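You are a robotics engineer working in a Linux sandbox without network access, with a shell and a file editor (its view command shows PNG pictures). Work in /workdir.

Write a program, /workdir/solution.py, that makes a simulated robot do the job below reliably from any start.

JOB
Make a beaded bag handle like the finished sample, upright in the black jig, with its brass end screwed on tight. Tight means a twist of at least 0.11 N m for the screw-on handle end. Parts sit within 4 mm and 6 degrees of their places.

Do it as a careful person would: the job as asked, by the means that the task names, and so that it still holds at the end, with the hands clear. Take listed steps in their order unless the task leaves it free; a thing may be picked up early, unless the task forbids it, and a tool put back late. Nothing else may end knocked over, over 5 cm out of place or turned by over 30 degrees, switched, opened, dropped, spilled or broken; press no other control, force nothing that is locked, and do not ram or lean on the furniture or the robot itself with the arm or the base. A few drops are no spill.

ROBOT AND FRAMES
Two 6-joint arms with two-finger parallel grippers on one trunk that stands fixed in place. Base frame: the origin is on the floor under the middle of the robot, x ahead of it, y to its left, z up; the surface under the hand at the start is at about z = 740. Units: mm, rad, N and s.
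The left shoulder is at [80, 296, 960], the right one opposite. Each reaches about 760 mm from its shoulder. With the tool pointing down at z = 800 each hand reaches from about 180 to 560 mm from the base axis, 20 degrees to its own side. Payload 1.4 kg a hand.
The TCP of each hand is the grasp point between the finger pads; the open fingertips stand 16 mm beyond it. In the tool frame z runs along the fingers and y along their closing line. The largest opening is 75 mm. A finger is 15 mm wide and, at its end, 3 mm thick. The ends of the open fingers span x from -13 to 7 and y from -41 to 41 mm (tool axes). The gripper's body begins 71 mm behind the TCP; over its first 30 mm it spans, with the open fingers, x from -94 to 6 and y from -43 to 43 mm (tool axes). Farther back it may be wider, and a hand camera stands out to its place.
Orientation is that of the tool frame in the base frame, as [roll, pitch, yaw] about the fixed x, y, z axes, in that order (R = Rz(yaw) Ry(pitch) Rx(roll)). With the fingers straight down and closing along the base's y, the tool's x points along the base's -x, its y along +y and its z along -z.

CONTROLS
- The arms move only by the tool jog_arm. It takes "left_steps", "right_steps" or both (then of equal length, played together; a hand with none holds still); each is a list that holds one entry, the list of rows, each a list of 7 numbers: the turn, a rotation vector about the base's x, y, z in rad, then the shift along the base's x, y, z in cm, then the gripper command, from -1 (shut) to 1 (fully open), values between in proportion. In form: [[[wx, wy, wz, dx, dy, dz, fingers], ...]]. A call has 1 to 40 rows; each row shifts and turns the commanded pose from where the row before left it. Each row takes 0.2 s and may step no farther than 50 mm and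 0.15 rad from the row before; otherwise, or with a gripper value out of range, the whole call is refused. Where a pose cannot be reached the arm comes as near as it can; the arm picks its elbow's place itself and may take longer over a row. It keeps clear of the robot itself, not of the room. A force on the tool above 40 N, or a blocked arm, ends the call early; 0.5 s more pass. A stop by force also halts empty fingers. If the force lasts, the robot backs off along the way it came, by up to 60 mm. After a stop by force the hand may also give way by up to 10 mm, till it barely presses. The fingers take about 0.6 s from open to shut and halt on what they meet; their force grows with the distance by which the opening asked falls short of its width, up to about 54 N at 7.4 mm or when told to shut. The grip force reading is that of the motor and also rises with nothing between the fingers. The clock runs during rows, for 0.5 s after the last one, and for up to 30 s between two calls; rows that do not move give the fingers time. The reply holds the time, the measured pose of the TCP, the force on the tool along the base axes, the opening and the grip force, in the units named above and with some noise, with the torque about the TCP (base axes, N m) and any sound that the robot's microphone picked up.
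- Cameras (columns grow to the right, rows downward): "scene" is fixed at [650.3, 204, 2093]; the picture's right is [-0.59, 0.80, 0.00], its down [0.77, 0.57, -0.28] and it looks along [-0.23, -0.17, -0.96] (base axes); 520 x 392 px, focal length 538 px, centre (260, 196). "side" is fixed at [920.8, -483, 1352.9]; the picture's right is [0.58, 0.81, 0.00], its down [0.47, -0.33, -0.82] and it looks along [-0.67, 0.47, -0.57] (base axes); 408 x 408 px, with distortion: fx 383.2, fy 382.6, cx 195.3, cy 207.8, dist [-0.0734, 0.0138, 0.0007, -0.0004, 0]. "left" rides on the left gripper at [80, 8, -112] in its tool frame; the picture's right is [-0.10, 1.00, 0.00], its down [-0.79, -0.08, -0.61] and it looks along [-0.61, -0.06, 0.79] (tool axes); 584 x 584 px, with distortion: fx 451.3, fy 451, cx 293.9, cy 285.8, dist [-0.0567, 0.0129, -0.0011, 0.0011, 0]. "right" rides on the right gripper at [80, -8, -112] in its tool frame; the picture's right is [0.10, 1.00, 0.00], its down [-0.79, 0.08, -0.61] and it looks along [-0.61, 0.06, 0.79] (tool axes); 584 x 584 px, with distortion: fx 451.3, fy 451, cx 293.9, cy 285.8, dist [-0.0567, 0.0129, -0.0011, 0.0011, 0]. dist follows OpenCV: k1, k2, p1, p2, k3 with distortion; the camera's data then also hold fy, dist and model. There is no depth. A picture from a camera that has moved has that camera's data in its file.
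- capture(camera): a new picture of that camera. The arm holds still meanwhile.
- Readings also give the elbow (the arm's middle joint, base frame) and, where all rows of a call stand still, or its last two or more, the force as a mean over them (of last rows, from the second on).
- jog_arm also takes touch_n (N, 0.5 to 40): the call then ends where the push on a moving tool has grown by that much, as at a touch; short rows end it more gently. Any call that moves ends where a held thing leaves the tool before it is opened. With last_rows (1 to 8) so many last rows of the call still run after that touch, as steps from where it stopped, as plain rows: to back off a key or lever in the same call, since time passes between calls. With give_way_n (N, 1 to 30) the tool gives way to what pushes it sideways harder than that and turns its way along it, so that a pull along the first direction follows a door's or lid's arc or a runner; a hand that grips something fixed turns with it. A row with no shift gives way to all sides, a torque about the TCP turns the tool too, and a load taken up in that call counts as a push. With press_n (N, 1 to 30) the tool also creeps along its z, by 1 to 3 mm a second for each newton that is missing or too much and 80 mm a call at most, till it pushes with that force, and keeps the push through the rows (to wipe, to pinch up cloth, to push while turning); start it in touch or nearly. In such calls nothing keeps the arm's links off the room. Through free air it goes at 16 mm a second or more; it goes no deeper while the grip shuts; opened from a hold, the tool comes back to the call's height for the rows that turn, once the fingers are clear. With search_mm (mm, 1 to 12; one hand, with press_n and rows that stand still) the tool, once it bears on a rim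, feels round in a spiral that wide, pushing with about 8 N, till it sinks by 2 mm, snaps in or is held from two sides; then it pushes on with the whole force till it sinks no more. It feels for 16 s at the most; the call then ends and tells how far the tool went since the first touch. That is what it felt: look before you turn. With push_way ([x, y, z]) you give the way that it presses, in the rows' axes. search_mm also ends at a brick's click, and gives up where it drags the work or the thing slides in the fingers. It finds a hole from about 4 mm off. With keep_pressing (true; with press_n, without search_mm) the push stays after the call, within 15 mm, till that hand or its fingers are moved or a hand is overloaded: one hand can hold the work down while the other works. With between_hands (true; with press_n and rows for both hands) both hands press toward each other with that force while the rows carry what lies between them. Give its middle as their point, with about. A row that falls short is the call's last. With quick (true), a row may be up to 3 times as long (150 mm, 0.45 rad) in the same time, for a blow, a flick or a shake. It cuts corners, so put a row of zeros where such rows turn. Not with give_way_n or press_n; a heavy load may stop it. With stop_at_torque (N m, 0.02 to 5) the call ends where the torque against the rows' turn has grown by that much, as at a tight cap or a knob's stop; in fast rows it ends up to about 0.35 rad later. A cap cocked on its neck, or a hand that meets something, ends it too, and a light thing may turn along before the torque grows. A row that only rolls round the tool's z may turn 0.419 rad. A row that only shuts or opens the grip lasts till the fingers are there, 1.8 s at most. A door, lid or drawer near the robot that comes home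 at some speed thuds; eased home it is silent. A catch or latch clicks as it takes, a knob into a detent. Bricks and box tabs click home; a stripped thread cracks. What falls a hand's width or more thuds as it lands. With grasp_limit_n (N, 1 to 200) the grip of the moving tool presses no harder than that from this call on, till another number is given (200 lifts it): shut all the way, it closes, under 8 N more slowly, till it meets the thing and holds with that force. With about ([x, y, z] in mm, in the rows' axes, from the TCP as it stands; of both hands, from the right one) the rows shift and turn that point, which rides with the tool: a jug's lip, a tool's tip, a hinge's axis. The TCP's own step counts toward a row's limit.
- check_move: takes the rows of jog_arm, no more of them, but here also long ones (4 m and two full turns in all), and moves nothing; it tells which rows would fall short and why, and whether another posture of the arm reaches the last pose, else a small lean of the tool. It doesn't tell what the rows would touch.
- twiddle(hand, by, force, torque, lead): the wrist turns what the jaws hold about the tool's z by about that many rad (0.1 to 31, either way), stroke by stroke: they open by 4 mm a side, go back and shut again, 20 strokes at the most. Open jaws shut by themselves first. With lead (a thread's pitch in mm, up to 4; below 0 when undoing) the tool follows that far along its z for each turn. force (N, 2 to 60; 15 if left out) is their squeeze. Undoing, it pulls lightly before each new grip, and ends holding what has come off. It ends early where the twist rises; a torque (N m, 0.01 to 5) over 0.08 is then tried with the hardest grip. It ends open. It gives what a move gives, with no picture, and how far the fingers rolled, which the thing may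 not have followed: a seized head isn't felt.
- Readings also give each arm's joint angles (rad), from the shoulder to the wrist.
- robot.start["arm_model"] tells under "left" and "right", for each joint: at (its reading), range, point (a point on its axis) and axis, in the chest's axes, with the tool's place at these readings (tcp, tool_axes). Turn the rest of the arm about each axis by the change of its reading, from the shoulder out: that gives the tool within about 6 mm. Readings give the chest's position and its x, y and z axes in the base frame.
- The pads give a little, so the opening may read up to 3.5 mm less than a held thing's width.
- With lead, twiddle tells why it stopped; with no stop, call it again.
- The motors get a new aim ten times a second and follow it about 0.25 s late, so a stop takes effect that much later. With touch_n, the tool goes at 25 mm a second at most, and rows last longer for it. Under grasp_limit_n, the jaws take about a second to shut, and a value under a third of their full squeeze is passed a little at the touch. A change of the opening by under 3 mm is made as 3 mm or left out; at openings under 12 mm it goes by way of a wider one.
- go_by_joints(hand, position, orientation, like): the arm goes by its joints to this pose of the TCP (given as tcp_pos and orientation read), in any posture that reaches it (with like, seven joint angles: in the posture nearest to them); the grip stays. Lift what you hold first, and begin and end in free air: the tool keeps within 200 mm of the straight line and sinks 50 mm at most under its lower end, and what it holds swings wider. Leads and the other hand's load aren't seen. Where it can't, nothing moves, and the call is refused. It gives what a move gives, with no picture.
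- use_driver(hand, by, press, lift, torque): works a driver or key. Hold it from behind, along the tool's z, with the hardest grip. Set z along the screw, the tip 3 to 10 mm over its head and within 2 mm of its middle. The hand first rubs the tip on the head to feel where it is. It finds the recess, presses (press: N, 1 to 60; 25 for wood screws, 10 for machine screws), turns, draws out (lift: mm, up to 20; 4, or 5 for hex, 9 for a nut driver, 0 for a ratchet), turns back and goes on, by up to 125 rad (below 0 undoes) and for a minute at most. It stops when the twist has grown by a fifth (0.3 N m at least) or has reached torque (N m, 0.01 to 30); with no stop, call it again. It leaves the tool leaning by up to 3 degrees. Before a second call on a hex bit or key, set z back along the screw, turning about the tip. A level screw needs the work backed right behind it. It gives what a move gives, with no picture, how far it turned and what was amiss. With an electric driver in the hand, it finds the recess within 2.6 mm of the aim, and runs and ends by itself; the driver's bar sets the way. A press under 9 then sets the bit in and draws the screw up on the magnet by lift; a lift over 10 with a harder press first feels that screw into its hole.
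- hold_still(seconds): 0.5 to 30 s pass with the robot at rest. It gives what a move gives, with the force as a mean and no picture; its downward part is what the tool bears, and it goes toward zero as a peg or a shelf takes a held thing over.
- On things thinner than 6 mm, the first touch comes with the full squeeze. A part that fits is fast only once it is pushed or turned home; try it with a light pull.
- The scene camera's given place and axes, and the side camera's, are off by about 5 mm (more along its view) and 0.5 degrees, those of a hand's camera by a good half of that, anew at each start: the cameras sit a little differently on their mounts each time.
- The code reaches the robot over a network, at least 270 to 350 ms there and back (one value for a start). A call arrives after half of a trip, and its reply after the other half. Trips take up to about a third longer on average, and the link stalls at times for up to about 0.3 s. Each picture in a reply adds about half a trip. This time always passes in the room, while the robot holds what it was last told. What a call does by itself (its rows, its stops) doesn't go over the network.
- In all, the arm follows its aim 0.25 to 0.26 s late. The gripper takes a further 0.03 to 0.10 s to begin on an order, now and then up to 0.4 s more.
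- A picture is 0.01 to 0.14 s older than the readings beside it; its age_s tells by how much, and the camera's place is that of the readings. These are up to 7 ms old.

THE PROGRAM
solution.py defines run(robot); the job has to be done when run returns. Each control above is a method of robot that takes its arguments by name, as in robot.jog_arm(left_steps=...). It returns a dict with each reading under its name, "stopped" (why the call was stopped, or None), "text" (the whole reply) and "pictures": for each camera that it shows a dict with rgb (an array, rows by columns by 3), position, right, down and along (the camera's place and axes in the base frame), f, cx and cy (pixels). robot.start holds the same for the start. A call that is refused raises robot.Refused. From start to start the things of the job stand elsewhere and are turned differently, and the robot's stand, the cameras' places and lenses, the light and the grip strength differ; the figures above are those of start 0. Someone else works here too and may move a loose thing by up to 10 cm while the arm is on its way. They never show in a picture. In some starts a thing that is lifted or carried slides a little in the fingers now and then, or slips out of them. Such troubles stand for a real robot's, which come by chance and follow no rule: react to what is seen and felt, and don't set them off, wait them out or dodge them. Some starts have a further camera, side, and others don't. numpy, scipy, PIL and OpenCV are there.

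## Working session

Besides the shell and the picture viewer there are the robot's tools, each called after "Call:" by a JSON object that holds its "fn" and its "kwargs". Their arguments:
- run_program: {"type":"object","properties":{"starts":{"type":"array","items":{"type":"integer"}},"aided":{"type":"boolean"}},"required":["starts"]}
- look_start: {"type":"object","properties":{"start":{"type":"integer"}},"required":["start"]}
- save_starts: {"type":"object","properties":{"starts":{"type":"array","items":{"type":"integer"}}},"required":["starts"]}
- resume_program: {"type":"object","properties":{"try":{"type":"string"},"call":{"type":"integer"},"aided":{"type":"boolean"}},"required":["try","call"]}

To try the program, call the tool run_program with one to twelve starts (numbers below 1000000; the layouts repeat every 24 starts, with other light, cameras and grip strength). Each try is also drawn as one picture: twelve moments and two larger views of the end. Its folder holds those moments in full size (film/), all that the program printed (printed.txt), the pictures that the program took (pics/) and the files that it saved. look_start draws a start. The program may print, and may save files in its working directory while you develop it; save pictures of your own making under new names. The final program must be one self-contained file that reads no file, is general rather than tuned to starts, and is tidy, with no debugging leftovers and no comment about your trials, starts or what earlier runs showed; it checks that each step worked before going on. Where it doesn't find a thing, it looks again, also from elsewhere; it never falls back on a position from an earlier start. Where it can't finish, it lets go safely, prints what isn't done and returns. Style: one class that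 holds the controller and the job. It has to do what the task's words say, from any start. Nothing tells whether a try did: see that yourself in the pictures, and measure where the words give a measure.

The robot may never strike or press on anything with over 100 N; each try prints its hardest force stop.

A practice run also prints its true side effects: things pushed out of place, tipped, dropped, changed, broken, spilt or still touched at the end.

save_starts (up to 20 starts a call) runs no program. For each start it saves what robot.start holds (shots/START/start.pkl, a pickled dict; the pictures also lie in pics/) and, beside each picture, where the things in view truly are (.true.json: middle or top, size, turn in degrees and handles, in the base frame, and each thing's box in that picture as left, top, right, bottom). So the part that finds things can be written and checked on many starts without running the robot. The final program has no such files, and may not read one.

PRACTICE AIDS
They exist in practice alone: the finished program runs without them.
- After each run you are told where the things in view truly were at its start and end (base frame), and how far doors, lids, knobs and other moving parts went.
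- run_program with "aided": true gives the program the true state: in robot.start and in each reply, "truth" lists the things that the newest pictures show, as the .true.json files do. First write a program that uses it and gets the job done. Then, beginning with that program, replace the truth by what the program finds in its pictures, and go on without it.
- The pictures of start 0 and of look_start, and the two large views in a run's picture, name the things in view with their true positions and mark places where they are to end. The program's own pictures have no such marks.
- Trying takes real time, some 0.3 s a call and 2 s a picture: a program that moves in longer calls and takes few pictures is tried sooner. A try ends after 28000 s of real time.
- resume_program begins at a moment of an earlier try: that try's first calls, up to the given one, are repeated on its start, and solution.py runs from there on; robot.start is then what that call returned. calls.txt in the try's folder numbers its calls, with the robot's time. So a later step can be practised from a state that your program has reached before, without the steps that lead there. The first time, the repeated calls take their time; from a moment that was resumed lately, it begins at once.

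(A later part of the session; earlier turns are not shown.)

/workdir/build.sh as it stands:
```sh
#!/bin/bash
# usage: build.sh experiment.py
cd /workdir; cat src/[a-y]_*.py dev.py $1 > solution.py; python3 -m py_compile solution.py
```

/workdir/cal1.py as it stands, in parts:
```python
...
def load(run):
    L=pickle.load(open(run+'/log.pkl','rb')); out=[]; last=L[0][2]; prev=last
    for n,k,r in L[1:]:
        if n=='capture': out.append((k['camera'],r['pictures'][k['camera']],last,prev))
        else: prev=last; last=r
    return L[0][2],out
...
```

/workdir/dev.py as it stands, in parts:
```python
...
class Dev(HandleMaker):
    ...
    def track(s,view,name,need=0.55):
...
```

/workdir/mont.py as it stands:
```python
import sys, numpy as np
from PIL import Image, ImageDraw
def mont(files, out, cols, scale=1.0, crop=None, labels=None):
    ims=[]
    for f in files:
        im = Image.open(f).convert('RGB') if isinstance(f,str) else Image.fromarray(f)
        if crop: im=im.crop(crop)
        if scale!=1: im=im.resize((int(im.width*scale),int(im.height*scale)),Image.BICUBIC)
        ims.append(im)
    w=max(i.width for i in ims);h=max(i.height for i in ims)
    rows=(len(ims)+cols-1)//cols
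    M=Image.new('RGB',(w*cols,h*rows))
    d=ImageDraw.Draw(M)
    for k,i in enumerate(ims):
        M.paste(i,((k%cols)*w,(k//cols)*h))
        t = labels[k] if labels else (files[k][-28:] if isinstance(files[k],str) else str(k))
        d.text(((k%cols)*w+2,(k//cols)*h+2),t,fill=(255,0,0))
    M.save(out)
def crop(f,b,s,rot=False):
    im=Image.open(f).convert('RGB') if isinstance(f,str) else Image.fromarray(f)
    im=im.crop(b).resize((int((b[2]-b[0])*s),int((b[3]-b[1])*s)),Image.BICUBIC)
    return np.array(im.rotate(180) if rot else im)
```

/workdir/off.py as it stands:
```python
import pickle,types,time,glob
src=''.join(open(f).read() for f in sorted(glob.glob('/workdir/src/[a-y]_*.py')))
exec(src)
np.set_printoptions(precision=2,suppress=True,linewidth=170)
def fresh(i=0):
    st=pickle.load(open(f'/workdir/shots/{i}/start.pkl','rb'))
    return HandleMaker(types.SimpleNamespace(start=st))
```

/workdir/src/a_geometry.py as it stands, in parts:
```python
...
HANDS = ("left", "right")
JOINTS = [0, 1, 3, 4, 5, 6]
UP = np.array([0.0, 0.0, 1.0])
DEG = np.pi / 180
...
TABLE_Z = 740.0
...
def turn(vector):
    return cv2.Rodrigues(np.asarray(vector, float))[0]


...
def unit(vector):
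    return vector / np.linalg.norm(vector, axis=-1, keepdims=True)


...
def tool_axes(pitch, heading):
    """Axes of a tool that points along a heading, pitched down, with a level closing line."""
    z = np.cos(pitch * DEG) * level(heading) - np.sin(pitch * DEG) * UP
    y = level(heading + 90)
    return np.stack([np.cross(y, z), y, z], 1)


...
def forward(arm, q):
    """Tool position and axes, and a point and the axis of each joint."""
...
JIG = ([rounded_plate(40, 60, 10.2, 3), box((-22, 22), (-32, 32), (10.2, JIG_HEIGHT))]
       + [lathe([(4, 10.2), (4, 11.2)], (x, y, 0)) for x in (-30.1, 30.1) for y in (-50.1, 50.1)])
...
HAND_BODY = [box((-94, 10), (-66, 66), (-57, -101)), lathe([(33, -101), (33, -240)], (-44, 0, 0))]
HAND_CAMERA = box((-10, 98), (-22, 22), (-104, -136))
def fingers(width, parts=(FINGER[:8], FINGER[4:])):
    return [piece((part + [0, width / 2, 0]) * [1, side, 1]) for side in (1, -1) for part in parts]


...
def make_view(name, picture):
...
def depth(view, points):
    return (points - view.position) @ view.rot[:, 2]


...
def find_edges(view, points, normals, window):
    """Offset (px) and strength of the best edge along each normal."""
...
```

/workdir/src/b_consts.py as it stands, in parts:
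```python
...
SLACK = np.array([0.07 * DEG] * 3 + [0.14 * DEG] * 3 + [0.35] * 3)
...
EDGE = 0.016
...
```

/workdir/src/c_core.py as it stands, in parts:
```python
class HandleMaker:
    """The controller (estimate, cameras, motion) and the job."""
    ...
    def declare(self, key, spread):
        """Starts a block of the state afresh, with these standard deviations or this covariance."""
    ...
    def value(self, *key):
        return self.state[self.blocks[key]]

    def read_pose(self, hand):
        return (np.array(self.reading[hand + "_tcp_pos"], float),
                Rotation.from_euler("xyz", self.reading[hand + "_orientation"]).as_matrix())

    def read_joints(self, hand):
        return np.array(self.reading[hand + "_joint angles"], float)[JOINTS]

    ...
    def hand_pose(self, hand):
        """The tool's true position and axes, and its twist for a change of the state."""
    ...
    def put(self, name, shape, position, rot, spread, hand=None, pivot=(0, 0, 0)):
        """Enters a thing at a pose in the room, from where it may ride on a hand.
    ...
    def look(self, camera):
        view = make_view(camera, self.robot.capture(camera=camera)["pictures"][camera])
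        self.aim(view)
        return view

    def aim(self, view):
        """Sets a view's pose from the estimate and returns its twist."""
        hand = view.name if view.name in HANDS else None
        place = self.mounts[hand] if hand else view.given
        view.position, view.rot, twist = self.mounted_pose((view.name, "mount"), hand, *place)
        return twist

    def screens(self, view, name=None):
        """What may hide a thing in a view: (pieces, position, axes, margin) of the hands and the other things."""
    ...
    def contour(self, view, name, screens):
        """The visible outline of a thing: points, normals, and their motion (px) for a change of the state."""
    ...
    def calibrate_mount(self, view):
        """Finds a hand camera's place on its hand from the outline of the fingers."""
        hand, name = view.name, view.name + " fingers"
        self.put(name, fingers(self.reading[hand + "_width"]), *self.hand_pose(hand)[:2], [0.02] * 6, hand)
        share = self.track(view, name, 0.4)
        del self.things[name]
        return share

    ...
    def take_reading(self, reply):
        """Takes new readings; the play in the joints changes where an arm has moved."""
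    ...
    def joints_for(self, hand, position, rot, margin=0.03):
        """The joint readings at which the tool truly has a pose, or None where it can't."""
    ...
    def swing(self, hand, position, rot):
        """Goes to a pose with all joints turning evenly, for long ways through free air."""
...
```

```bash
cd /workdir && cut -c1-230 runs/009_start9/dbg.txt; ls runs/009_start9/dbg | wc -l; cat > show.py <<'E'
import sys,glob
from mont import *
# show.py run lo hi [cols] [filter]
run=sys.argv[1]; lo,hi=int(sys.argv[2]),int(sys.argv[3]); cols=int(sys.argv[4]) if len(sys.argv)>4 else 4; flt=sys.argv[5] if len(sys.argv)>5 else ''
fs=[f for f in sorted(glob.glob(f'/workdir/runs/{run}*/dbg/*{flt}*.jpg')) if lo<=int(f.split('/')[-1][:4])<=hi]
ims=[]
W=1400//cols
for f in fs:
    im=Image.open(f); k=min(W/im.width,W/im.height); ims.append(np.array(im.resize((int(im.width*k),int(im.height*k)),Image.LANCZOS)))
mont(ims,'/workdir/v/a.png',cols,labels=[f.split('/')[-1][:-4] for f in fs]); print(len(fs))
E
python3 show.py 009 27 60
```

```text
[0]   track left left fingers 0.68 (0.68 n=495) px [-5.47 -5.58] pos [226.2 502.9 988.6] d [-0. -0. -0.] z [0.23 0.61] yaw 180.0
[0] left [-0.93  1.39 -1.24 -0.27 -0.17  0.28]
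[0]   track right right fingers 0.66 (0.66 n=480) px [ 1.01 12.8 ] pos [271.  -30.  967.9] d [ 0.  0. -0.] z [0.   0.43] yaw 180.0
[0] right [ 5.5  -0.99 -1.3  -0.11  0.09  0.05]
[1] jog right n=13 [  58.96 -270.11   11.77] -> [ 329.5 -299.2  979.2] pitch 70.2 head 0.1 F [0.9, -0.3, -0.5] T [0.0, 0.03, -0.01] w 75.0 0.0  
[2] jog left n=22 [ 204.26 -456.43  -49.7 ] -> [430.1  45.8 940.5] pitch 67.8 head -25.2 F [-0.4, 0.4, -0.8] T [-0.05, 0.02, -0.02] w 75.0 0.1  
[3]   track left jig 0.96 (0.96 n=208) px [-4.   18.31] pos [548.18  -4.8  740.  ] d [-1.82 -4.8  -0.  ] z [-0. -0.] yaw 0.3
[4] jog left n=9 [ 51.94 -65.01 -78.72] -> [478.26 -13.14 858.81] pitch 60.1 head 5.1 F [-1.2, 2.4, -0.6] T [-0.04, 0.04, -0.03] w 75.0 0.1  
[5]   track left jig 0.95 (0.96 n=322) px [ 0.69 -1.95] pos [546.72  -3.79 740.  ] d [-1.46  1.01  0.  ] z [ 0. -0.] yaw 0.0
[6] jog left n=11 [ -4.17  48.04 -32.93] -> [475.46  32.45 818.8 ] pitch 42.3 head -29.9 F [1.5, -1.4, -0.9] T [0.01, 0.03, 0.02] w 75.0 0.0  
[7]   track left jig 0.98 (0.98 n=275) px [2.31 5.94] pos [546.27  -3.13 740.  ] d [-0.45  0.66  0.  ] z [ 0. -0.] yaw -0.0
[8] jog left n=12 [47.32 51.39 22.43] -> [519.78  83.48 849.1 ] pitch 49.6 head -75.0 F [-1.1, -0.3, -0.6] T [0.01, 0.01, 0.04] w 75.0 0.1  
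[9]   track left jig 0.97 (0.98 n=254) px [-0.14  1.01] pos [545.71  -2.8  740.  ] d [-0.56  0.33 -0.  ] z [0.01 0.01] yaw 0.1
[10] jog left n=19 [-143.14 -125.34   10.21] -> [379.92 -36.53 853.1 ] pitch 42.4 head 10.1 F [1.9, -1.1, -1.2] T [-0.01, 0.03, 0.02] w 75.0 0.1  
[11]   track left jig 0.98 (0.98 n=195) px [-0.08  2.22] pos [545.49  -2.56 740.  ] d [-0.23  0.24  0.  ] z [0.01 0.01] yaw -0.1
[12] jog left n=16 [ 58.27 191.99  67.54] -> [433.55 149.78 922.69] pitch 54.8 head -54.6 F [0.8, -0.7, -0.3] T [0.01, -0.01, 0.01] w 75.0 0.0  
[13]   track left jig 0.99 (0.99 n=170) px [ 0.91 -0.89] pos [545.51  -2.45 740.  ] d [0.02 0.11 0.  ] z [0.01 0.01] yaw -0.1
[13] left [-0.51 -0.14  0.24  1.69 -1.19 -0.58] [ 0.    0.13 -0.21  1.33  0.82 -0.  ] [ 0.52  0.51 -0.53] [-0.93  1.61 -1.22 -0.22 -0.18  0.34]
[14] jog left n=13 [-102.64  153.58   55.74] -> [330.69 299.66 979.94] pitch 69.9 head -0.3 F [0.9, -0.4, -1.0] T [0.01, -0.01, -0.02] w 75.0 0.1  
[15] jog right n=13 [101.68 251.7  -41.3 ] -> [431.1 -50.  938.6] pitch 67.7 head 25.0 F [-0.9, -1.5, -0.4] T [-0.01, -0.03, 0.03] w 75.0 0.0  
[16]   track right jig 0.95 (0.95 n=205) px [27.94 29.14] pos [546.35  -0.51 740.  ] d [ 0.84  1.93 -0.  ] z [0.01 0.01] yaw 0.1
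[17] jog right n=9 [ 48.46  75.02 -77.2 ] -> [476.95  14.29 859.63] pitch 60.3 head -4.8 F [-1.2, -1.2, -0.7] T [0.02, 0.04, 0.02] w 75.0 0.1  
[18]   track right jig 0.89 (0.88 n=309) px [-2.82 -0.58] pos [545.56  -1.62 740.  ] d [-0.79 -1.11  0.  ] z [0.01 0.01] yaw -0.0
[19] jog right n=11 [ -0.8  -51.89 -31.35] -> [477.28 -33.5  817.14] pitch 42.3 head 29.5 F [1.1, 0.5, -0.4] T [-0.02, -0.03, -0.01] w 75.0 0.0  
[20]   track right jig 0.96 (0.96 n=274) px [-4.92  5.74] pos [543.81  -3.51 740.  ] d [-1.75 -1.89  0.  ] z [0.01 0.02] yaw -0.3
[21] jog right n=12 [ 52.42 -49.07  24.94] -> [521.13 -83.21 848.53] pitch 49.4 head 75.1 F [-0.9, 0.4, 0.4] T [-0.03, 0.02, -0.04] w 75.0 0.0  
[22]   track right jig 0.97 (0.97 n=258) px [ 0.28 -0.31] pos [543.01  -4.32 740.  ] d [-0.8 -0.8 -0. ] z [0.01 0.01] yaw -0.5
[23] jog right n=19 [-150.84  123.47    1.07] -> [380.32  34.98 850.43] pitch 42.5 head -9.6 F [0.6, 0.5, 0.0] T [-0.03, 0.01, 0.02] w 75.0 0.1  
[24]   track right jig 0.97 (0.97 n=197) px [1.11 1.63] pos [543.09  -4.35 740.  ] d [ 0.08 -0.03 -0.  ] z [0.02 0.  ] yaw -0.4
[25] jog right n=15 [  65.25 -190.69   76.95] -> [ 435.59 -149.96  924.36] pitch 54.8 head 54.5 F [0.1, 0.8, 0.0] T [-0.03, -0.03, 0.0] w 75.0 0.0  
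[26]   track right jig 0.98 (0.98 n=171) px [-0.27 -1.18] pos [543.25  -4.11 740.  ] d [ 0.16  0.24 -0.  ] z [0.02 0.  ] yaw -0.4
[26] right [-0.09 -0.09  0.18  3.24  2.61  3.4 ] [ 0.    0.24 -0.26  1.39 -0.12  0.  ] [0.75 0.51 0.24] [ 5.6  -1.03 -1.2  -0.12  0.03  0.04]
[27] jog right n=13 [-103.85 -154.44   50.17] -> [ 328.65 -299.67  980.3 ] pitch 70.1 head 0.4 F [-0.3, 0.1, 0.3] T [0.03, -0.01, -0.01] w 75.0 0.1  
[28] {'name': 'handle rod', 'centre': [380.0, -251.0, 766.0], 'size': [24.0, 18.0, 214.0], 'yaw': -159.0, 'tilt': 90, 'foot_top_z': [755.0, 778.0]}
[29] jog right n=7 [-64.11  40.7  -50.4 ] -> [ 268.01 -263.43  929.15] pitch 67.9 head 8.2 F [0.0, -0.9, 0.7] T [0.0, 0.03, -0.03] w 75.0 0.0  
[30]   track right rod 0.00 (0.11 n=227) px [0. 0.] pos [ 418.35 -350.89  766.  ] d [0. 0. 0.] z [-20.53  53.49] yaw 0.0
[31] jog right n=12 [ 47.55 -75.67 -54.83] -> [ 309.1  -331.62  872.15] pitch 55.2 head 54.0 F [-0.1, -0.2, -0.1] T [-0.04, 0.0, -0.02] w 75.0 0.0  
[32]   track right rod 0.00 (0.10 n=249) px [0. 0.] pos [ 418.35 -350.89  766.  ] d [0. 0. 0.] z [-20.53  53.49] yaw 0.0
[32] rod mid [ 380. -251.  766.] [ 380. -251.  766.]
[33] jog right n=16 [ 75.1   68.17 -18.63] -> [ 389.26 -275.66  863.18] pitch 109.4 head -249.1 F [-1.0, -0.7, 0.1] T [0.01, 0.01, -0.02] w 30.2 0.0  
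[34]   track right rod 0.75 (0.76 n=270) px [26.34  6.03] pos [ 410.49 -352.33  765.86] d [-7.86 -1.44 -0.14] z [-20.58  53.47] yaw 80.7
[35] jog right n=7 [-12.15  -1.78 -67.51] -> [ 382.98 -273.88  797.69] pitch 110.4 head -248.5 F [0.2, 0.4, 0.6] T [-0.03, 0.02, 0.01] w 30.2 0.0  
[36] jog right n=2 [-1.6  -1.6   0.03] -> [ 380.52 -275.84  796.11] pitch 110.4 head -248.9 F [0.7, 0.9, -0.5] T [0.03, 0.01, 0.0] w 30.2 0.0  
[37]   track right rod 0.73 (0.74 n=316) px [ 3.18 -0.76] pos [ 410.56 -352.67  765.67] d [ 0.07 -0.34 -0.18] z [-20.54  53.49] yaw 113.6
[38] jog right n=6 [ -0.14  -0.79 -25.16] -> [ 381.26 -275.63  773.28] pitch 110.0 head -248.8 F [0.8, -0.1, 0.5] T [-0.02, 0.02, 0.01] w 30.2 0.0  
[39]   track right rod 0.71 (0.71 n=311) px [1.29 1.71] pos [ 410.48 -352.56  765.68] d [-0.08  0.11  0.  ] z [-20.48  53.51] yaw -175.9
[42] jog right n=3 [0. 0. 0.] -> [ 380.56 -275.58  773.23] pitch 109.7 head -248.7 F [-0.8, -1.1, 2.1] T [0.03, -0.02, 0.01] w 4.2 59.4  
[42] width 4.2
[43]   track right rod 0.83 (0.82 n=202) px [-0.7   2.66] pos [ 410.36 -351.87  765.72] d [-0.12  0.69  0.04] z [-20.9   53.35] yaw -130.6
[44] jog right n=9 [  0.7    0.28 119.88] -> [ 378.51 -276.87  887.6 ] pitch 109.7 head -248.9 F [1.2, -0.1, -1.8] T [-0.03, 0.0, 0.0] w 4.2 58.8  
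[45]   track right rod 0.80 (0.80 n=203) px [-0.18  0.05] pos [ 408.01 -353.28  879.93] d [ 0.04  0.01 -0.08] z [-20.81  53.38] yaw -151.8
[46] [{'name': 'handle rod', 'centre': [378.0, -252.0, 880.0], 'size': [24.0, 18.0, 214.0], 'yaw': -159.0, 'tilt': 90, 'foot_top_z': [868.0, 891.0]}]
[47] jog right n=26 [155.33 273.27  53.46] -> [538.96  -5.03 925.25] pitch 20.7 head -0.8 F [-1.0, -1.1, 0.2] T [-0.03, 0.02, 0.02] w 4.2 59.2  
[48] jog right n=7 [ -0.3    2.55 -51.03] -> [538.66  -2.2  874.84] pitch 19.8 head -0.6 F [-0.3, -0.8, -0.2] T [-0.02, 0.0, 0.0] w 4.2 59.2  
[49] [{'name': 'handle rod', 'centre': [553.0, 1.0, 898.0], 'size': [24.0, 18.0, 214.0], 'yaw': 101.0, 'tilt': 3, 'foot_top_z': [791.0, 1005.0]}]
[50] jog left n=14 [ 107.95 -290.05  -96.85] -> [440.76  99.95 907.09] pitch 51.6 head -11.7 F [-0.6, 0.5, -0.5] T [-0.01, 0.02, -0.05] w 75.0 0.0  
[51]   track left jig 0.96 (0.96 n=227) px [ 2.15 -0.54] pos [544.31  -2.42 740.01] d [-0.03  0.07  0.  ] z [0.03 0.01] yaw -0.2
[51]   track left rod 0.00 (0.28 n=75) px [0. 0.] pos [546.05  -2.16 792.82] d [0. 0. 0.] z [0.26 0.07] yaw -0.2
[52] jog left n=16 [ 77.4    1.92 -30.64] -> [519.77  98.98 879.93] pitch 44.7 head -79.9 F [-4.0, -0.1, -0.3] T [0.06, -0.04, 0.06] w 75.0 0.0  
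[53]   track left jig 0.90 (0.90 n=188) px [-0.07 -0.52] pos [544.16  -2.28 740.01] d [-0.15  0.14 -0.  ] z [0.03 0.01] yaw -0.2
[53]   track left rod 0.00 (0.30 n=141) px [0. 0.] pos [545.73  -2.02 792.7 ] d [0. 0. 0.] z [0.38 0.08] yaw -0.2
[53] [{'name': 'handle rod', 'centre': [553.0, 1.0, 898.0], 'size': [24.0, 18.0, 214.0], 'yaw': 101.0, 'tilt': 3, 'foot_top_z': [791.0, 1005.0]}]
[53] CHECKPOINT rod_hover call 53
25
11
```

View /workdir/v/a.png

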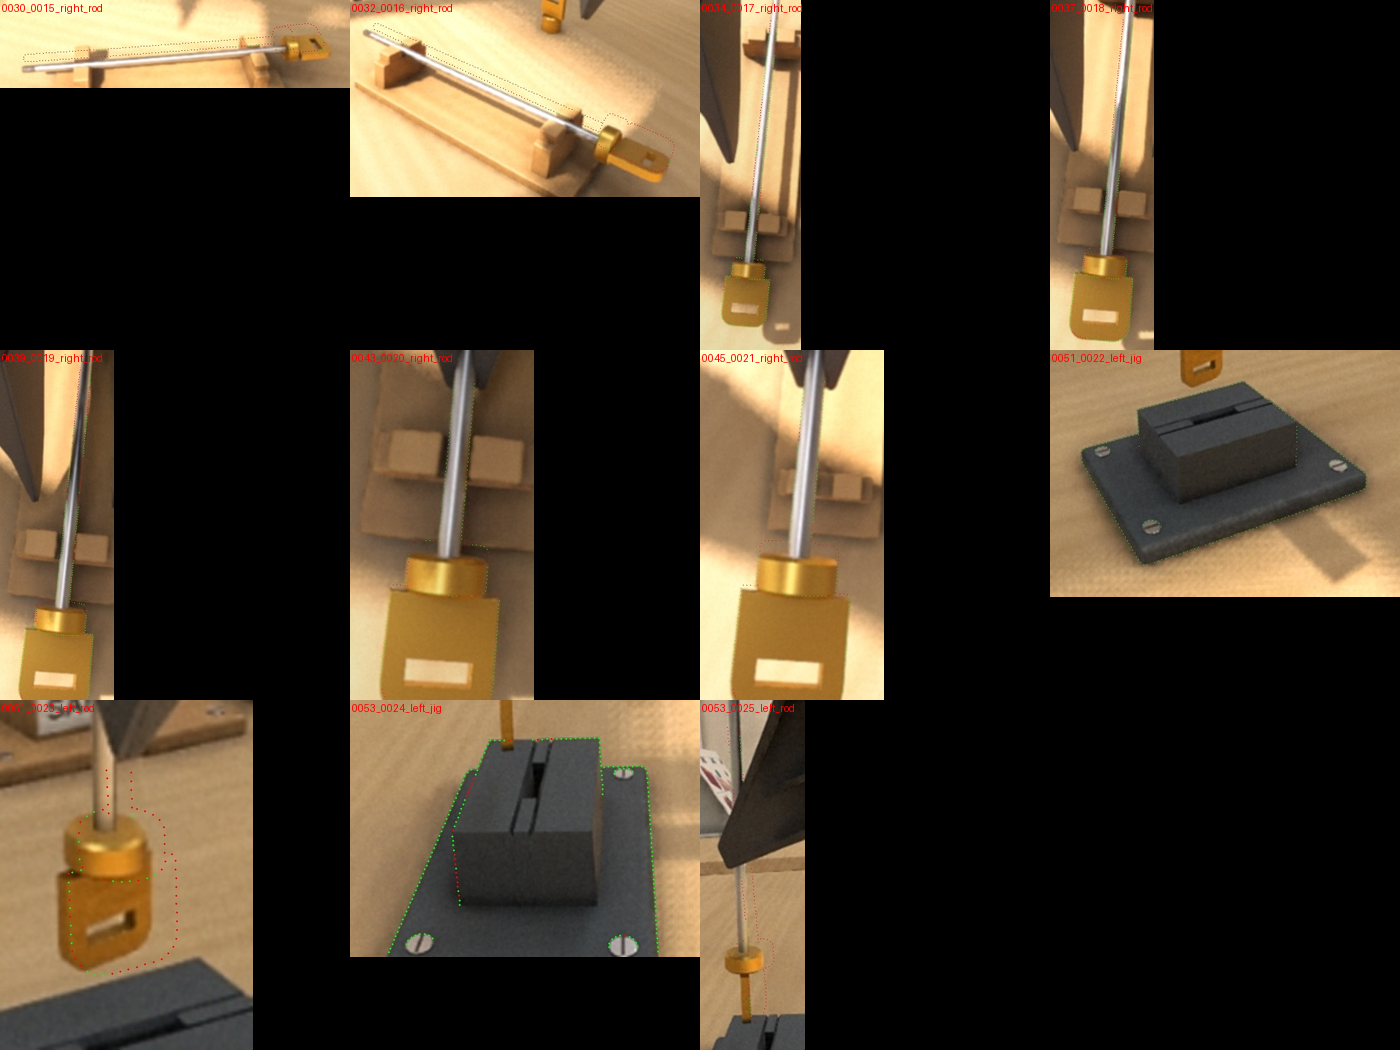

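```bash
cd /workdir && cat > x3.py <<'E'
def experiment(s):
    s.draw=False
    rng=np.random.default_rng(1)
    jig=np.array([550,0,760.])
    PARK={'left':(np.array([330,300,980.]),tool_axes(70,0)),'right':(np.array([330,-300,980.]),tool_axes(70,0))}
    s.swing('right',*PARK['right'])
    for h,sg in (('left',-1),('right',1)):
        n=0
        while n<36:
            dist=rng.uniform(210,400); pitch=rng.uniform(12,75); head=sg*rng.uniform(-35,95); roll=rng.choice([0,0,0,1])*rng.uniform(-100,100)
            R0=tool_axes(pitch,head); R=R0@turn([0,0,roll*DEG]); off=rng.uniform(15,30)
            p=jig-dist*(R@[-np.sin(off*DEG),0,np.cos(off*DEG)])-R@s.mounts[h][0]
            low=min((p+q.points@R.T)[:,2].min() for q in HAND_BODY+[HAND_CAMERA]+fingers(75))
            if low<815 or s.joints_for(h,p,R,0.08) is None: continue
            q0=s.read_joints(h); q1=s.joints_for(h,p,R)
            ok=True
            for t in np.linspace(0,1,8):
                pp,RR=forward(s.arms[h],q0+(q1-q0)*t)[:2]
                ok&=min((pp+q.points@RR.T)[:,2].min() for q in HAND_BODY+[HAND_CAMERA]+fingers(75))>810
            if not ok: continue
            s.swing(h,p,R); s.look(h); n+=1
        s.swing(h,*PARK[h])
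E
./build.sh x3.py; cat cal1.py | head -30
```

```text
import pickle,sys
from vis import *; from mont import *
np.set_printoptions(precision=2,suppress=True,linewidth=170)
def load(run):
    L=pickle.load(open(run+'/log.pkl','rb')); out=[]; last=L[0][2]; prev=last
    for n,k,r in L[1:]:
        if n=='capture': out.append((k['camera'],r['pictures'][k['camera']],last,prev))
        else: prev=last; last=r
    return L[0][2],out
def holes(v):
    g=v.rgb.max(2).astype(np.float32); g=cv2.GaussianBlur(g,(0,0),0.8)
    c=cv2.morphologyEx(g,cv2.MORPH_CLOSE,cv2.getStructuringElement(cv2.MORPH_ELLIPSE,(23,23)))
    r=g/c; n,lab,st,ce=cv2.connectedComponentsWithStats((r<0.55).astype(np.uint8))
    return np.array([ce[i] for i in range(1,n) if 8<st[i,4]<400 and c[int(ce[i,1]),int(ce[i,0])]>70 and st[i,4]>0.55*st[i,2]*st[i,3]]).reshape(-1,2)
def boardpts(T):
    B=[t for t in T if t['name'].endswith('bead')]
    X=np.array([t['centre'] for t in B]); b=[t for t in T if t['name']=='bead board'][0]
    R=rv([0,0,np.radians(b['yaw'])]); l=(X-b['centre'])@R
    l[:,0]=np.round(l[:,0]/55-0.5)*55+27.5; l[:,1]=np.round(l[:,1]/60)*60; l[:,2]=0
    r=Rot.align_vectors((X-X.mean(0))*[1,1,0],l-l.mean(0))[0].as_matrix()
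    Y=(l-l.mean(0))@r.T+X.mean(0); Y[:,2]=[750+t['size'][2]/2 for t in B]
    return B,Y
if __name__=='__main__':
  for run in sys.argv[1:]:
    s,C=load(run); B,Y=boardpts(s['truth']); top=Y.copy(); top[:,2]=2*Y[:,2]-750
    res=[]
    for h,pic,r,prev in C[:16]:
        v=View(pic); H=holes(v); uv=v.px(top)
        best=(0,None)
        for a in H:
```

Call:
{"fn": "run_program", "kwargs": {"starts": [9,2,17], "aided": true}}

```text
start 9: the program ran to its end; ended at 300 s after 147 calls; force stops 0; side effects: none; picture: runs/010_start9/film.png
truly, at the start (base frame, mm): handle rod middle [380.0, -251.0, 766.0], turned -159.0 degrees; small round bead middle [515.0, 281.0, 759.0], turned -59.0 degrees; drum bead middle [407.0, 344.0, 757.0], turned -59.0 degrees; round bead middle [595.0, 264.0, 760.0], turned -59.0 degrees; barrel bead middle [492.0, 203.0, 760.0], turned -59.0 degrees; large round bead middle [538.0, 359.0, 763.0], turned -59.0 degrees; barrel bead middle [459.0, 375.0, 760.0], turned -59.0 degrees; round bead middle [436.0, 297.0, 760.0], turned -59.0 degrees; drum bead middle [543.0, 234.0, 757.0], turned -59.0 degrees; small round bead middle [510.0, 406.0, 759.0], turned -59.0 degrees; screw-on handle end middle [509.0, -168.0, 759.0], turned -82.0 degrees; rod rest middle [377.0, -244.0, 755.0], turned -69.0 degrees; bicone bead middle [487.0, 328.0, 760.0], turned -59.0 degrees; disc bead middle [464.0, 250.0, 755.0], turned -59.0 degrees; bead board middle [501.0, 304.0, 748.0], turned -59.0 degrees
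truly, at the end (base frame, mm): handle rod middle [380.0, -251.0, 766.0], turned -159.0 degrees; small round bead middle [515.0, 281.0, 759.0], turned -59.0 degrees; drum bead middle [407.0, 344.0, 757.0], turned -59.0 degrees; round bead middle [595.0, 264.0, 760.0], turned -59.0 degrees; barrel bead middle [492.0, 203.0, 760.0], turned -59.0 degrees; large round bead middle [538.0, 359.0, 763.0], turned -59.0 degrees; barrel bead middle [459.0, 375.0, 760.0], turned -59.0 degrees; round bead middle [436.0, 297.0, 760.0], turned -59.0 degrees; drum bead middle [543.0, 234.0, 757.0], turned -59.0 degrees; small round bead middle [510.0, 406.0, 759.0], turned -59.0 degrees; screw-on handle end middle [509.0, -168.0, 759.0], turned -82.0 degrees; rod rest middle [377.0, -244.0, 755.0], turned -69.0 degrees; disc bead middle [464.0, 250.0, 755.0], turned -59.0 degrees; bicone bead middle [487.0, 328.0, 760.0], turned -59.0 degrees; bead board middle [501.0, 304.0, 748.0], turned -59.0 degrees

start 2: the program ran to its end; ended at 302 s after 147 calls; force stops 0; side effects: none; picture: runs/010_start2/film.png
truly, at the start (base frame, mm): handle rod middle [504.0, -323.0, 766.0], turned 172.0 degrees; small round bead middle [539.0, 170.0, 759.0], turned -82.0 degrees; drum bead middle [464.0, 270.0, 757.0], turned -82.0 degrees; round bead middle [606.0, 124.0, 760.0], turned -82.0 degrees; barrel bead middle [487.0, 107.0, 760.0], turned -82.0 degrees; large round bead middle [590.0, 233.0, 763.0], turned -82.0 degrees; barrel bead middle [523.0, 279.0, 760.0], turned -82.0 degrees; round bead middle [472.0, 216.0, 760.0], turned -82.0 degrees; drum bead middle [547.0, 115.0, 757.0], turned -82.0 degrees; small round bead middle [583.0, 287.0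, 759.0], turned -82.0 degrees; screw-on handle end middle [534.0, -148.0, 759.0], turned -90.0 degrees; rod rest middle [504.0, -316.0, 755.0], turned -98.0 degrees; disc bead middle [479.0, 161.0, 755.0], turned -82.0 degrees; bicone bead middle [531.0, 224.0, 760.0], turned -82.0 degrees; bead board middle [535.0, 197.0, 748.0], turned -82.0 degrees
truly, at the end (base frame, mm): handle rod middle [504.0, -323.0, 766.0], turned 172.0 degrees; small round bead middle [539.0, 170.0, 759.0], turned -82.0 degrees; drum bead middle [464.0, 270.0, 757.0], turned -82.0 degrees; round bead middle [606.0, 124.0, 760.0], turned -82.0 degrees; barrel bead middle [487.0, 107.0, 760.0], turned -82.0 degrees; large round bead middle [590.0, 233.0, 763.0], turned -82.0 degrees; barrel bead middle [523.0, 279.0, 760.0], turned -82.0 degrees; round bead middle [472.0, 216.0, 760.0], turned -82.0 degrees; drum bead middle [547.0, 115.0, 757.0], turned -82.0 degrees; small round bead middle [583.0, 287.0, 759.0], turned -82.0 degrees; screw-on handle end middle [534.0, -148.0, 759.0], turned -90.0 degrees; rod rest middle [504.0, -316.0, 755.0], turned -98.0 degrees; disc bead middle [479.0, 161.0, 755.0], turned -82.0 degrees; bicone bead middle [531.0, 224.0, 760.0], turned -82.0 degrees; bead board middle [535.0, 197.0, 748.0], turned -82.0 degrees

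start 17: the program ran to its end; ended at 309 s after 147 calls; force stops 0; side effects: none; picture: runs/010_start17/film.png
truly, at the start (base frame, mm): handle rod middle [370.0, -181.0, 766.0], turned -167.0 degrees; small round bead middle [493.0, 221.0, 759.0], turned -111.0 degrees; drum bead middle [476.0, 345.0, 757.0], turned -111.0 degrees; round bead middle [530.0, 148.0, 760.0], turned -111.0 degrees; barrel bead middle [418.0, 191.0, 760.0], turned -111.0 degrees; large round bead middle [569.0, 251.0, 763.0], turned -111.0 degrees; barrel bead middle [532.0, 324.0, 760.0], turned -111.0 degrees; round bead middle [457.0, 293.0, 760.0], turned -111.0 degrees; drum bead middle [474.0, 169.0, 757.0], turned -111.0 degrees; small round bead middle [588.0, 302.0, 759.0], turned -111.0 degrees; screw-on handle end middle [660.0, -161.0, 759.0], turned -108.0 degrees; disc bead middle [437.0, 242.0, 755.0], turned -111.0 degrees; rod rest middle [368.0, -174.0, 755.0], turned -77.0 degrees; bicone bead middle [513.0, 272.0, 760.0], turned -111.0 degrees; bead board middle [503.0, 246.0, 748.0], turned -111.0 degrees
truly, at the end (base frame, mm): handle rod middle [370.0, -181.0, 766.0], turned -167.0 degrees; small round bead middle [493.0, 221.0, 759.0], turned -111.0 degrees; drum bead middle [476.0, 345.0, 757.0], turned -111.0 degrees; round bead middle [530.0, 148.0, 760.0], turned -111.0 degrees; barrel bead middle [418.0, 191.0, 760.0], turned -111.0 degrees; large round bead middle [569.0, 251.0, 763.0], turned -111.0 degrees; barrel bead middle [532.0, 324.0, 760.0], turned -111.0 degrees; round bead middle [457.0, 293.0, 760.0], turned -111.0 degrees; drum bead middle [474.0, 169.0, 757.0], turned -111.0 degrees; small round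 bead middle [588.0, 302.0, 759.0], turned -111.0 degrees; screw-on handle end middle [660.0, -161.0, 759.0], turned -108.0 degrees; disc bead middle [437.0, 242.0, 755.0], turned -111.0 degrees; rod rest middle [368.0, -174.0, 755.0], turned -77.0 degrees; bicone bead middle [513.0, 272.0, 760.0], turned -111.0 degrees; bead board middle [503.0, 246.0, 748.0], turned -111.0 degrees
```

```bash
cd /workdir && cat > m1.py <<'E'
from off import *
import copy
D={}
for st in (9,2,17):
    L=pickle.load(open(f'runs/010_start{st}/log.pkl','rb'))
    s=HandleMaker(types.SimpleNamespace(start=L[0][2]))
    for h in HANDS: s.calibrate_mount(make_view(h,L[0][2]['pictures'][h]))
    s.put('jig',JIG,[550,0,TABLE_Z],np.eye(3),[0.01]*3+[0.001]*3)
    for n,k,r in L[1:]:
        if n!='capture': prev=s.reading; s.take_reading(r); continue
        h=k['camera']; v=make_view(h,r['pictures'][h])
        s.declare((h,'slack'),SLACK*4); s.aim(v); s.calibrate_mount(v); a=s.track(v,'jig')
        t=copy.deepcopy(s); t.state[t.blocks[h,'slack']]*=1
        b=t.blocks[h,'slack']; t.cov[b,b]+=np.diag((SLACK*10)**2); bb=t.track(v,'jig')
        P,N,rows,tw=t.contour(v,'jig',t.screens(v,'jig')); o,q=find_edges(v,P,N,2); ok=(q>EDGE)&(abs(o)<0.9)
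        p,R,_=t.hand_pose(h)
        J=np.c_[N,np.cross(P-p,N)][ok]*(v.f/depth(v,P))[ok,None]
        H=J.T@J*min(1,70/len(P))/0.4**2
        if bb>0.75: D.setdefault((st,h),[]).append(dict(q=s.read_joints(h),qprev=np.array(prev[h+'_joint angles'])[JOINTS],rp=s.read_pose(h),p=p,R=R,H=H,arm=s.arms[h],F=s.reading[h+'_force']))
        else: print(st,h,a,bb)
    for h in HANDS: print(st,h,s.value(h,'offset')/DEG,s.value(h,'sag')/DEG,s.value(h,'shift'),s.value(h,'mount')*[1,1,1,57,57,57])
pickle.dump(D,open('m1.pkl','wb'))
E
time python3 m1.py
```

```text
9 left [-0.52  0.05 -0.04  1.64 -0.95 -0.3 ] [0.   0.12 0.02 0.86 0.05 0.  ] [4.12 2.4  0.69] [-0.9   2.09 -1.16 -0.15 -0.21  0.51]
9 right [ 0.37  1.25 -1.42  3.61  2.62  3.45] [ 0.    0.01 -0.07  1.11 -1.88 -0.  ] [ 6.   -1.55  1.14] [ 5.51 -0.97 -1.36 -0.11  0.12  0.07]
2 left [-0.8   0.81 -0.59  3.22 -1.53 -0.71] [ 0.   -0.01  0.04  0.64 -0.6   0.  ] [7.89 2.56 0.11] [ 0.72  1.91  1.4   0.2   0.01 -0.14]
2 right [-0.83  1.16 -1.06  2.6  -1.7   0.14] [ 0.   -0.1   0.02  0.88 -1.79 -0.  ] [ 4.   -3.34  0.21] [-1.24 -1.97 -0.65  0.16 -0.02 -0.13]
17 left [-0.37  0.72 -0.74  3.89 -0.22  1.53] [ 0.   -0.   -0.    0.78 -1.5  -0.  ] [ 9.12  3.13 -0.01] [-2.5   4.32 -1.68  0.16 -0.31  0.23]
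17 right [ 0.43 -0.55 -0.02 -1.86  0.94  1.69] [ 0.    0.25 -0.04  0.64 -0.61 -0.  ] [-9.3  -2.91  0.11] [ 3.28  1.97 -3.1  -0.02 -0.15 -0.11]
real	1m5.130s
user	2m2.138s
sys	0m1.094s
```

```bash
cd /workdir && cat > m2.py <<'E'
from off import *
from scipy.optimize import least_squares
D=pickle.load(open('m1.pkl','rb'))
def lever(arm,q):
    position, rot, points, axes = forward(arm, q); centre = position + rot @ [-44, 0, -130]
    return (axes * np.cross(centre - points, -UP)).sum(1) / 300
TERMS={'off':(6,3*DEG),'sag':(6,2*DEG),'shift':(3,10),'baserot':(2,1*DEG),'tool':(3,5),'toolrot':(2,2*DEG),'gain':(6,0.03),'back':(6,1*DEG),'gsign':(6,1*DEG),'pts':(18,3),'axs':(18,1*DEG),'sin':(12,1*DEG)}
def model(d,P):
    arm,q=d['arm'],d['q']; lv=d.setdefault('lv',lever(arm,q)) if 'lv' not in d else d['lv']
    e=P['off']+P['sag']*lv+P['gain']*(q-arm.at)+P['back']*np.sign(q-d['qprev'])+P['gsign']*np.tanh(lv/0.01)+P['sin'][:6]*np.sin(q)+P['sin'][6:]*np.cos(q)
    if 'f0' not in d: d['f0']=forward(arm,q)[:2]
    p0,R0=d['f0']
    a2=SimpleNamespace(**arm.__dict__); a2.points=arm.points+P['pts'].reshape(6,3); a2.axes=unit(arm.axes+P['axs'].reshape(6,3))
    p,R=forward(a2,q+e)[:2]
    p=p+d['rp'][0]-p0; R=R@R0.T@d['rp'][1]
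    B=turn(np.r_[P['baserot'],0]); p=B@(p-[550,0,760])+[550,0,760]; R=B@R
    return p+P['shift']+R@P['tool'],R@turn(np.r_[P['toolrot'],0])
def fit(ds,terms,show=False):
    def unpack(x):
        P={k:np.zeros(n) for k,(n,_) in TERMS.items()}; i=0
        for k in terms: n,sg=TERMS[k]; P[k]=x[i:i+n]*sg; i+=n
        return P
    def res(x,raw=False):
        P=unpack(x); out=[]
        for d in ds:
            p,R=model(d,P); e=np.r_[d['p']-p,cv2.Rodrigues(d['R']@R.T)[0].ravel()]
            if 'L' not in d: d['L']=np.linalg.cholesky(np.linalg.inv(np.linalg.inv(d['H']+np.diag([1e-3]*3+[10]*3))+np.diag([0.2]*3+[0.05*DEG]*3)**2)).T
            out.append(e if raw else d['L']@e)
        return np.array(out) if raw else np.r_[np.concatenate(out),x]
    x=np.zeros(sum(TERMS[k][0] for k in terms))
    for it in range(3):
        r=res(x); J=np.array([(res(x+1e-4*e)-r)/1e-4 for e in np.eye(len(x))]).T; x=x-np.linalg.lstsq(J,r,rcond=None)[0]
    r=res(x); P=unpack(x)
    if show: print({k:P[k]/(DEG if TERMS[k][1]<0.1 and k!='gain' else 1) for k in terms}, 'rms',np.sqrt((res(x,True)**2).mean(0))*[1,1,1,57,57,57])
    return (r**2).sum()/len(ds)
if __name__=='__main__':
  for k,ds in D.items():
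    e=np.array([d['p']-d['rp'][0] for d in ds]); print(k,len(ds),'tcp err',e.mean(0),e.std(0))
  base=['off','sag','shift']
  for extra in ([],['tool'],['toolrot'],['baserot'],['gain'],['back'],['gsign'],['sin'],['pts'],['axs'],['tool','gsign']):
    print(extra,np.array([fit(ds,base+extra) for ds in D.values()]))
E
time python3 m2.py
```

```text
(9, 'left') 36 tcp err [-0.97  7.07 -2.96] [1.19 1.61 2.04]
(9, 'right') 36 tcp err [-0.34 -7.6  -4.61] [4.89 2.78 5.13]
(2, 'left') 36 tcp err [-0.21  9.72 -6.58] [2.19 2.84 3.29]
(2, 'right') 36 tcp err [-0.9  -8.25 -4.77] [1.94 2.44 2.79]
(17, 'left') 36 tcp err [-1.   10.16 -6.1 ] [3.28 3.01 3.37]
(17, 'right') 36 tcp err [-4.21  2.14  3.77] [1.46 3.02 1.78]
[] [ 24.17 661.44  34.5   63.63  83.95  25.51]
['tool'] [ 23.49 658.03  32.42  61.53  81.61  22.97]
['toolrot'] [ 23.98 653.49  33.97  58.14  83.    24.89]
['baserot'] [ 21.08 652.97  27.37  45.44  78.41  20.71]
['gain'] [ 23.76 599.62  33.24  56.72  75.02  24.67]
['back'] [ 13.94 587.47  22.7   39.32  70.76  12.3 ]
['gsign'] [ 22.63 661.32  33.38  63.43  82.92  25.29]
['sin'] [ 22.22 480.91  32.45  51.46  70.86  23.44]
['pts'] [ 20.21 583.95  26.88  43.9   70.8   19.19]
['axs'] [ 18.41 644.13  25.    42.21  74.54  17.71]
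['tool', 'gsign'] [ 21.89 657.71  31.1   61.33  80.61  22.55]
real	0m27.509s
user	0m25.685s
sys	0m0.097s
```

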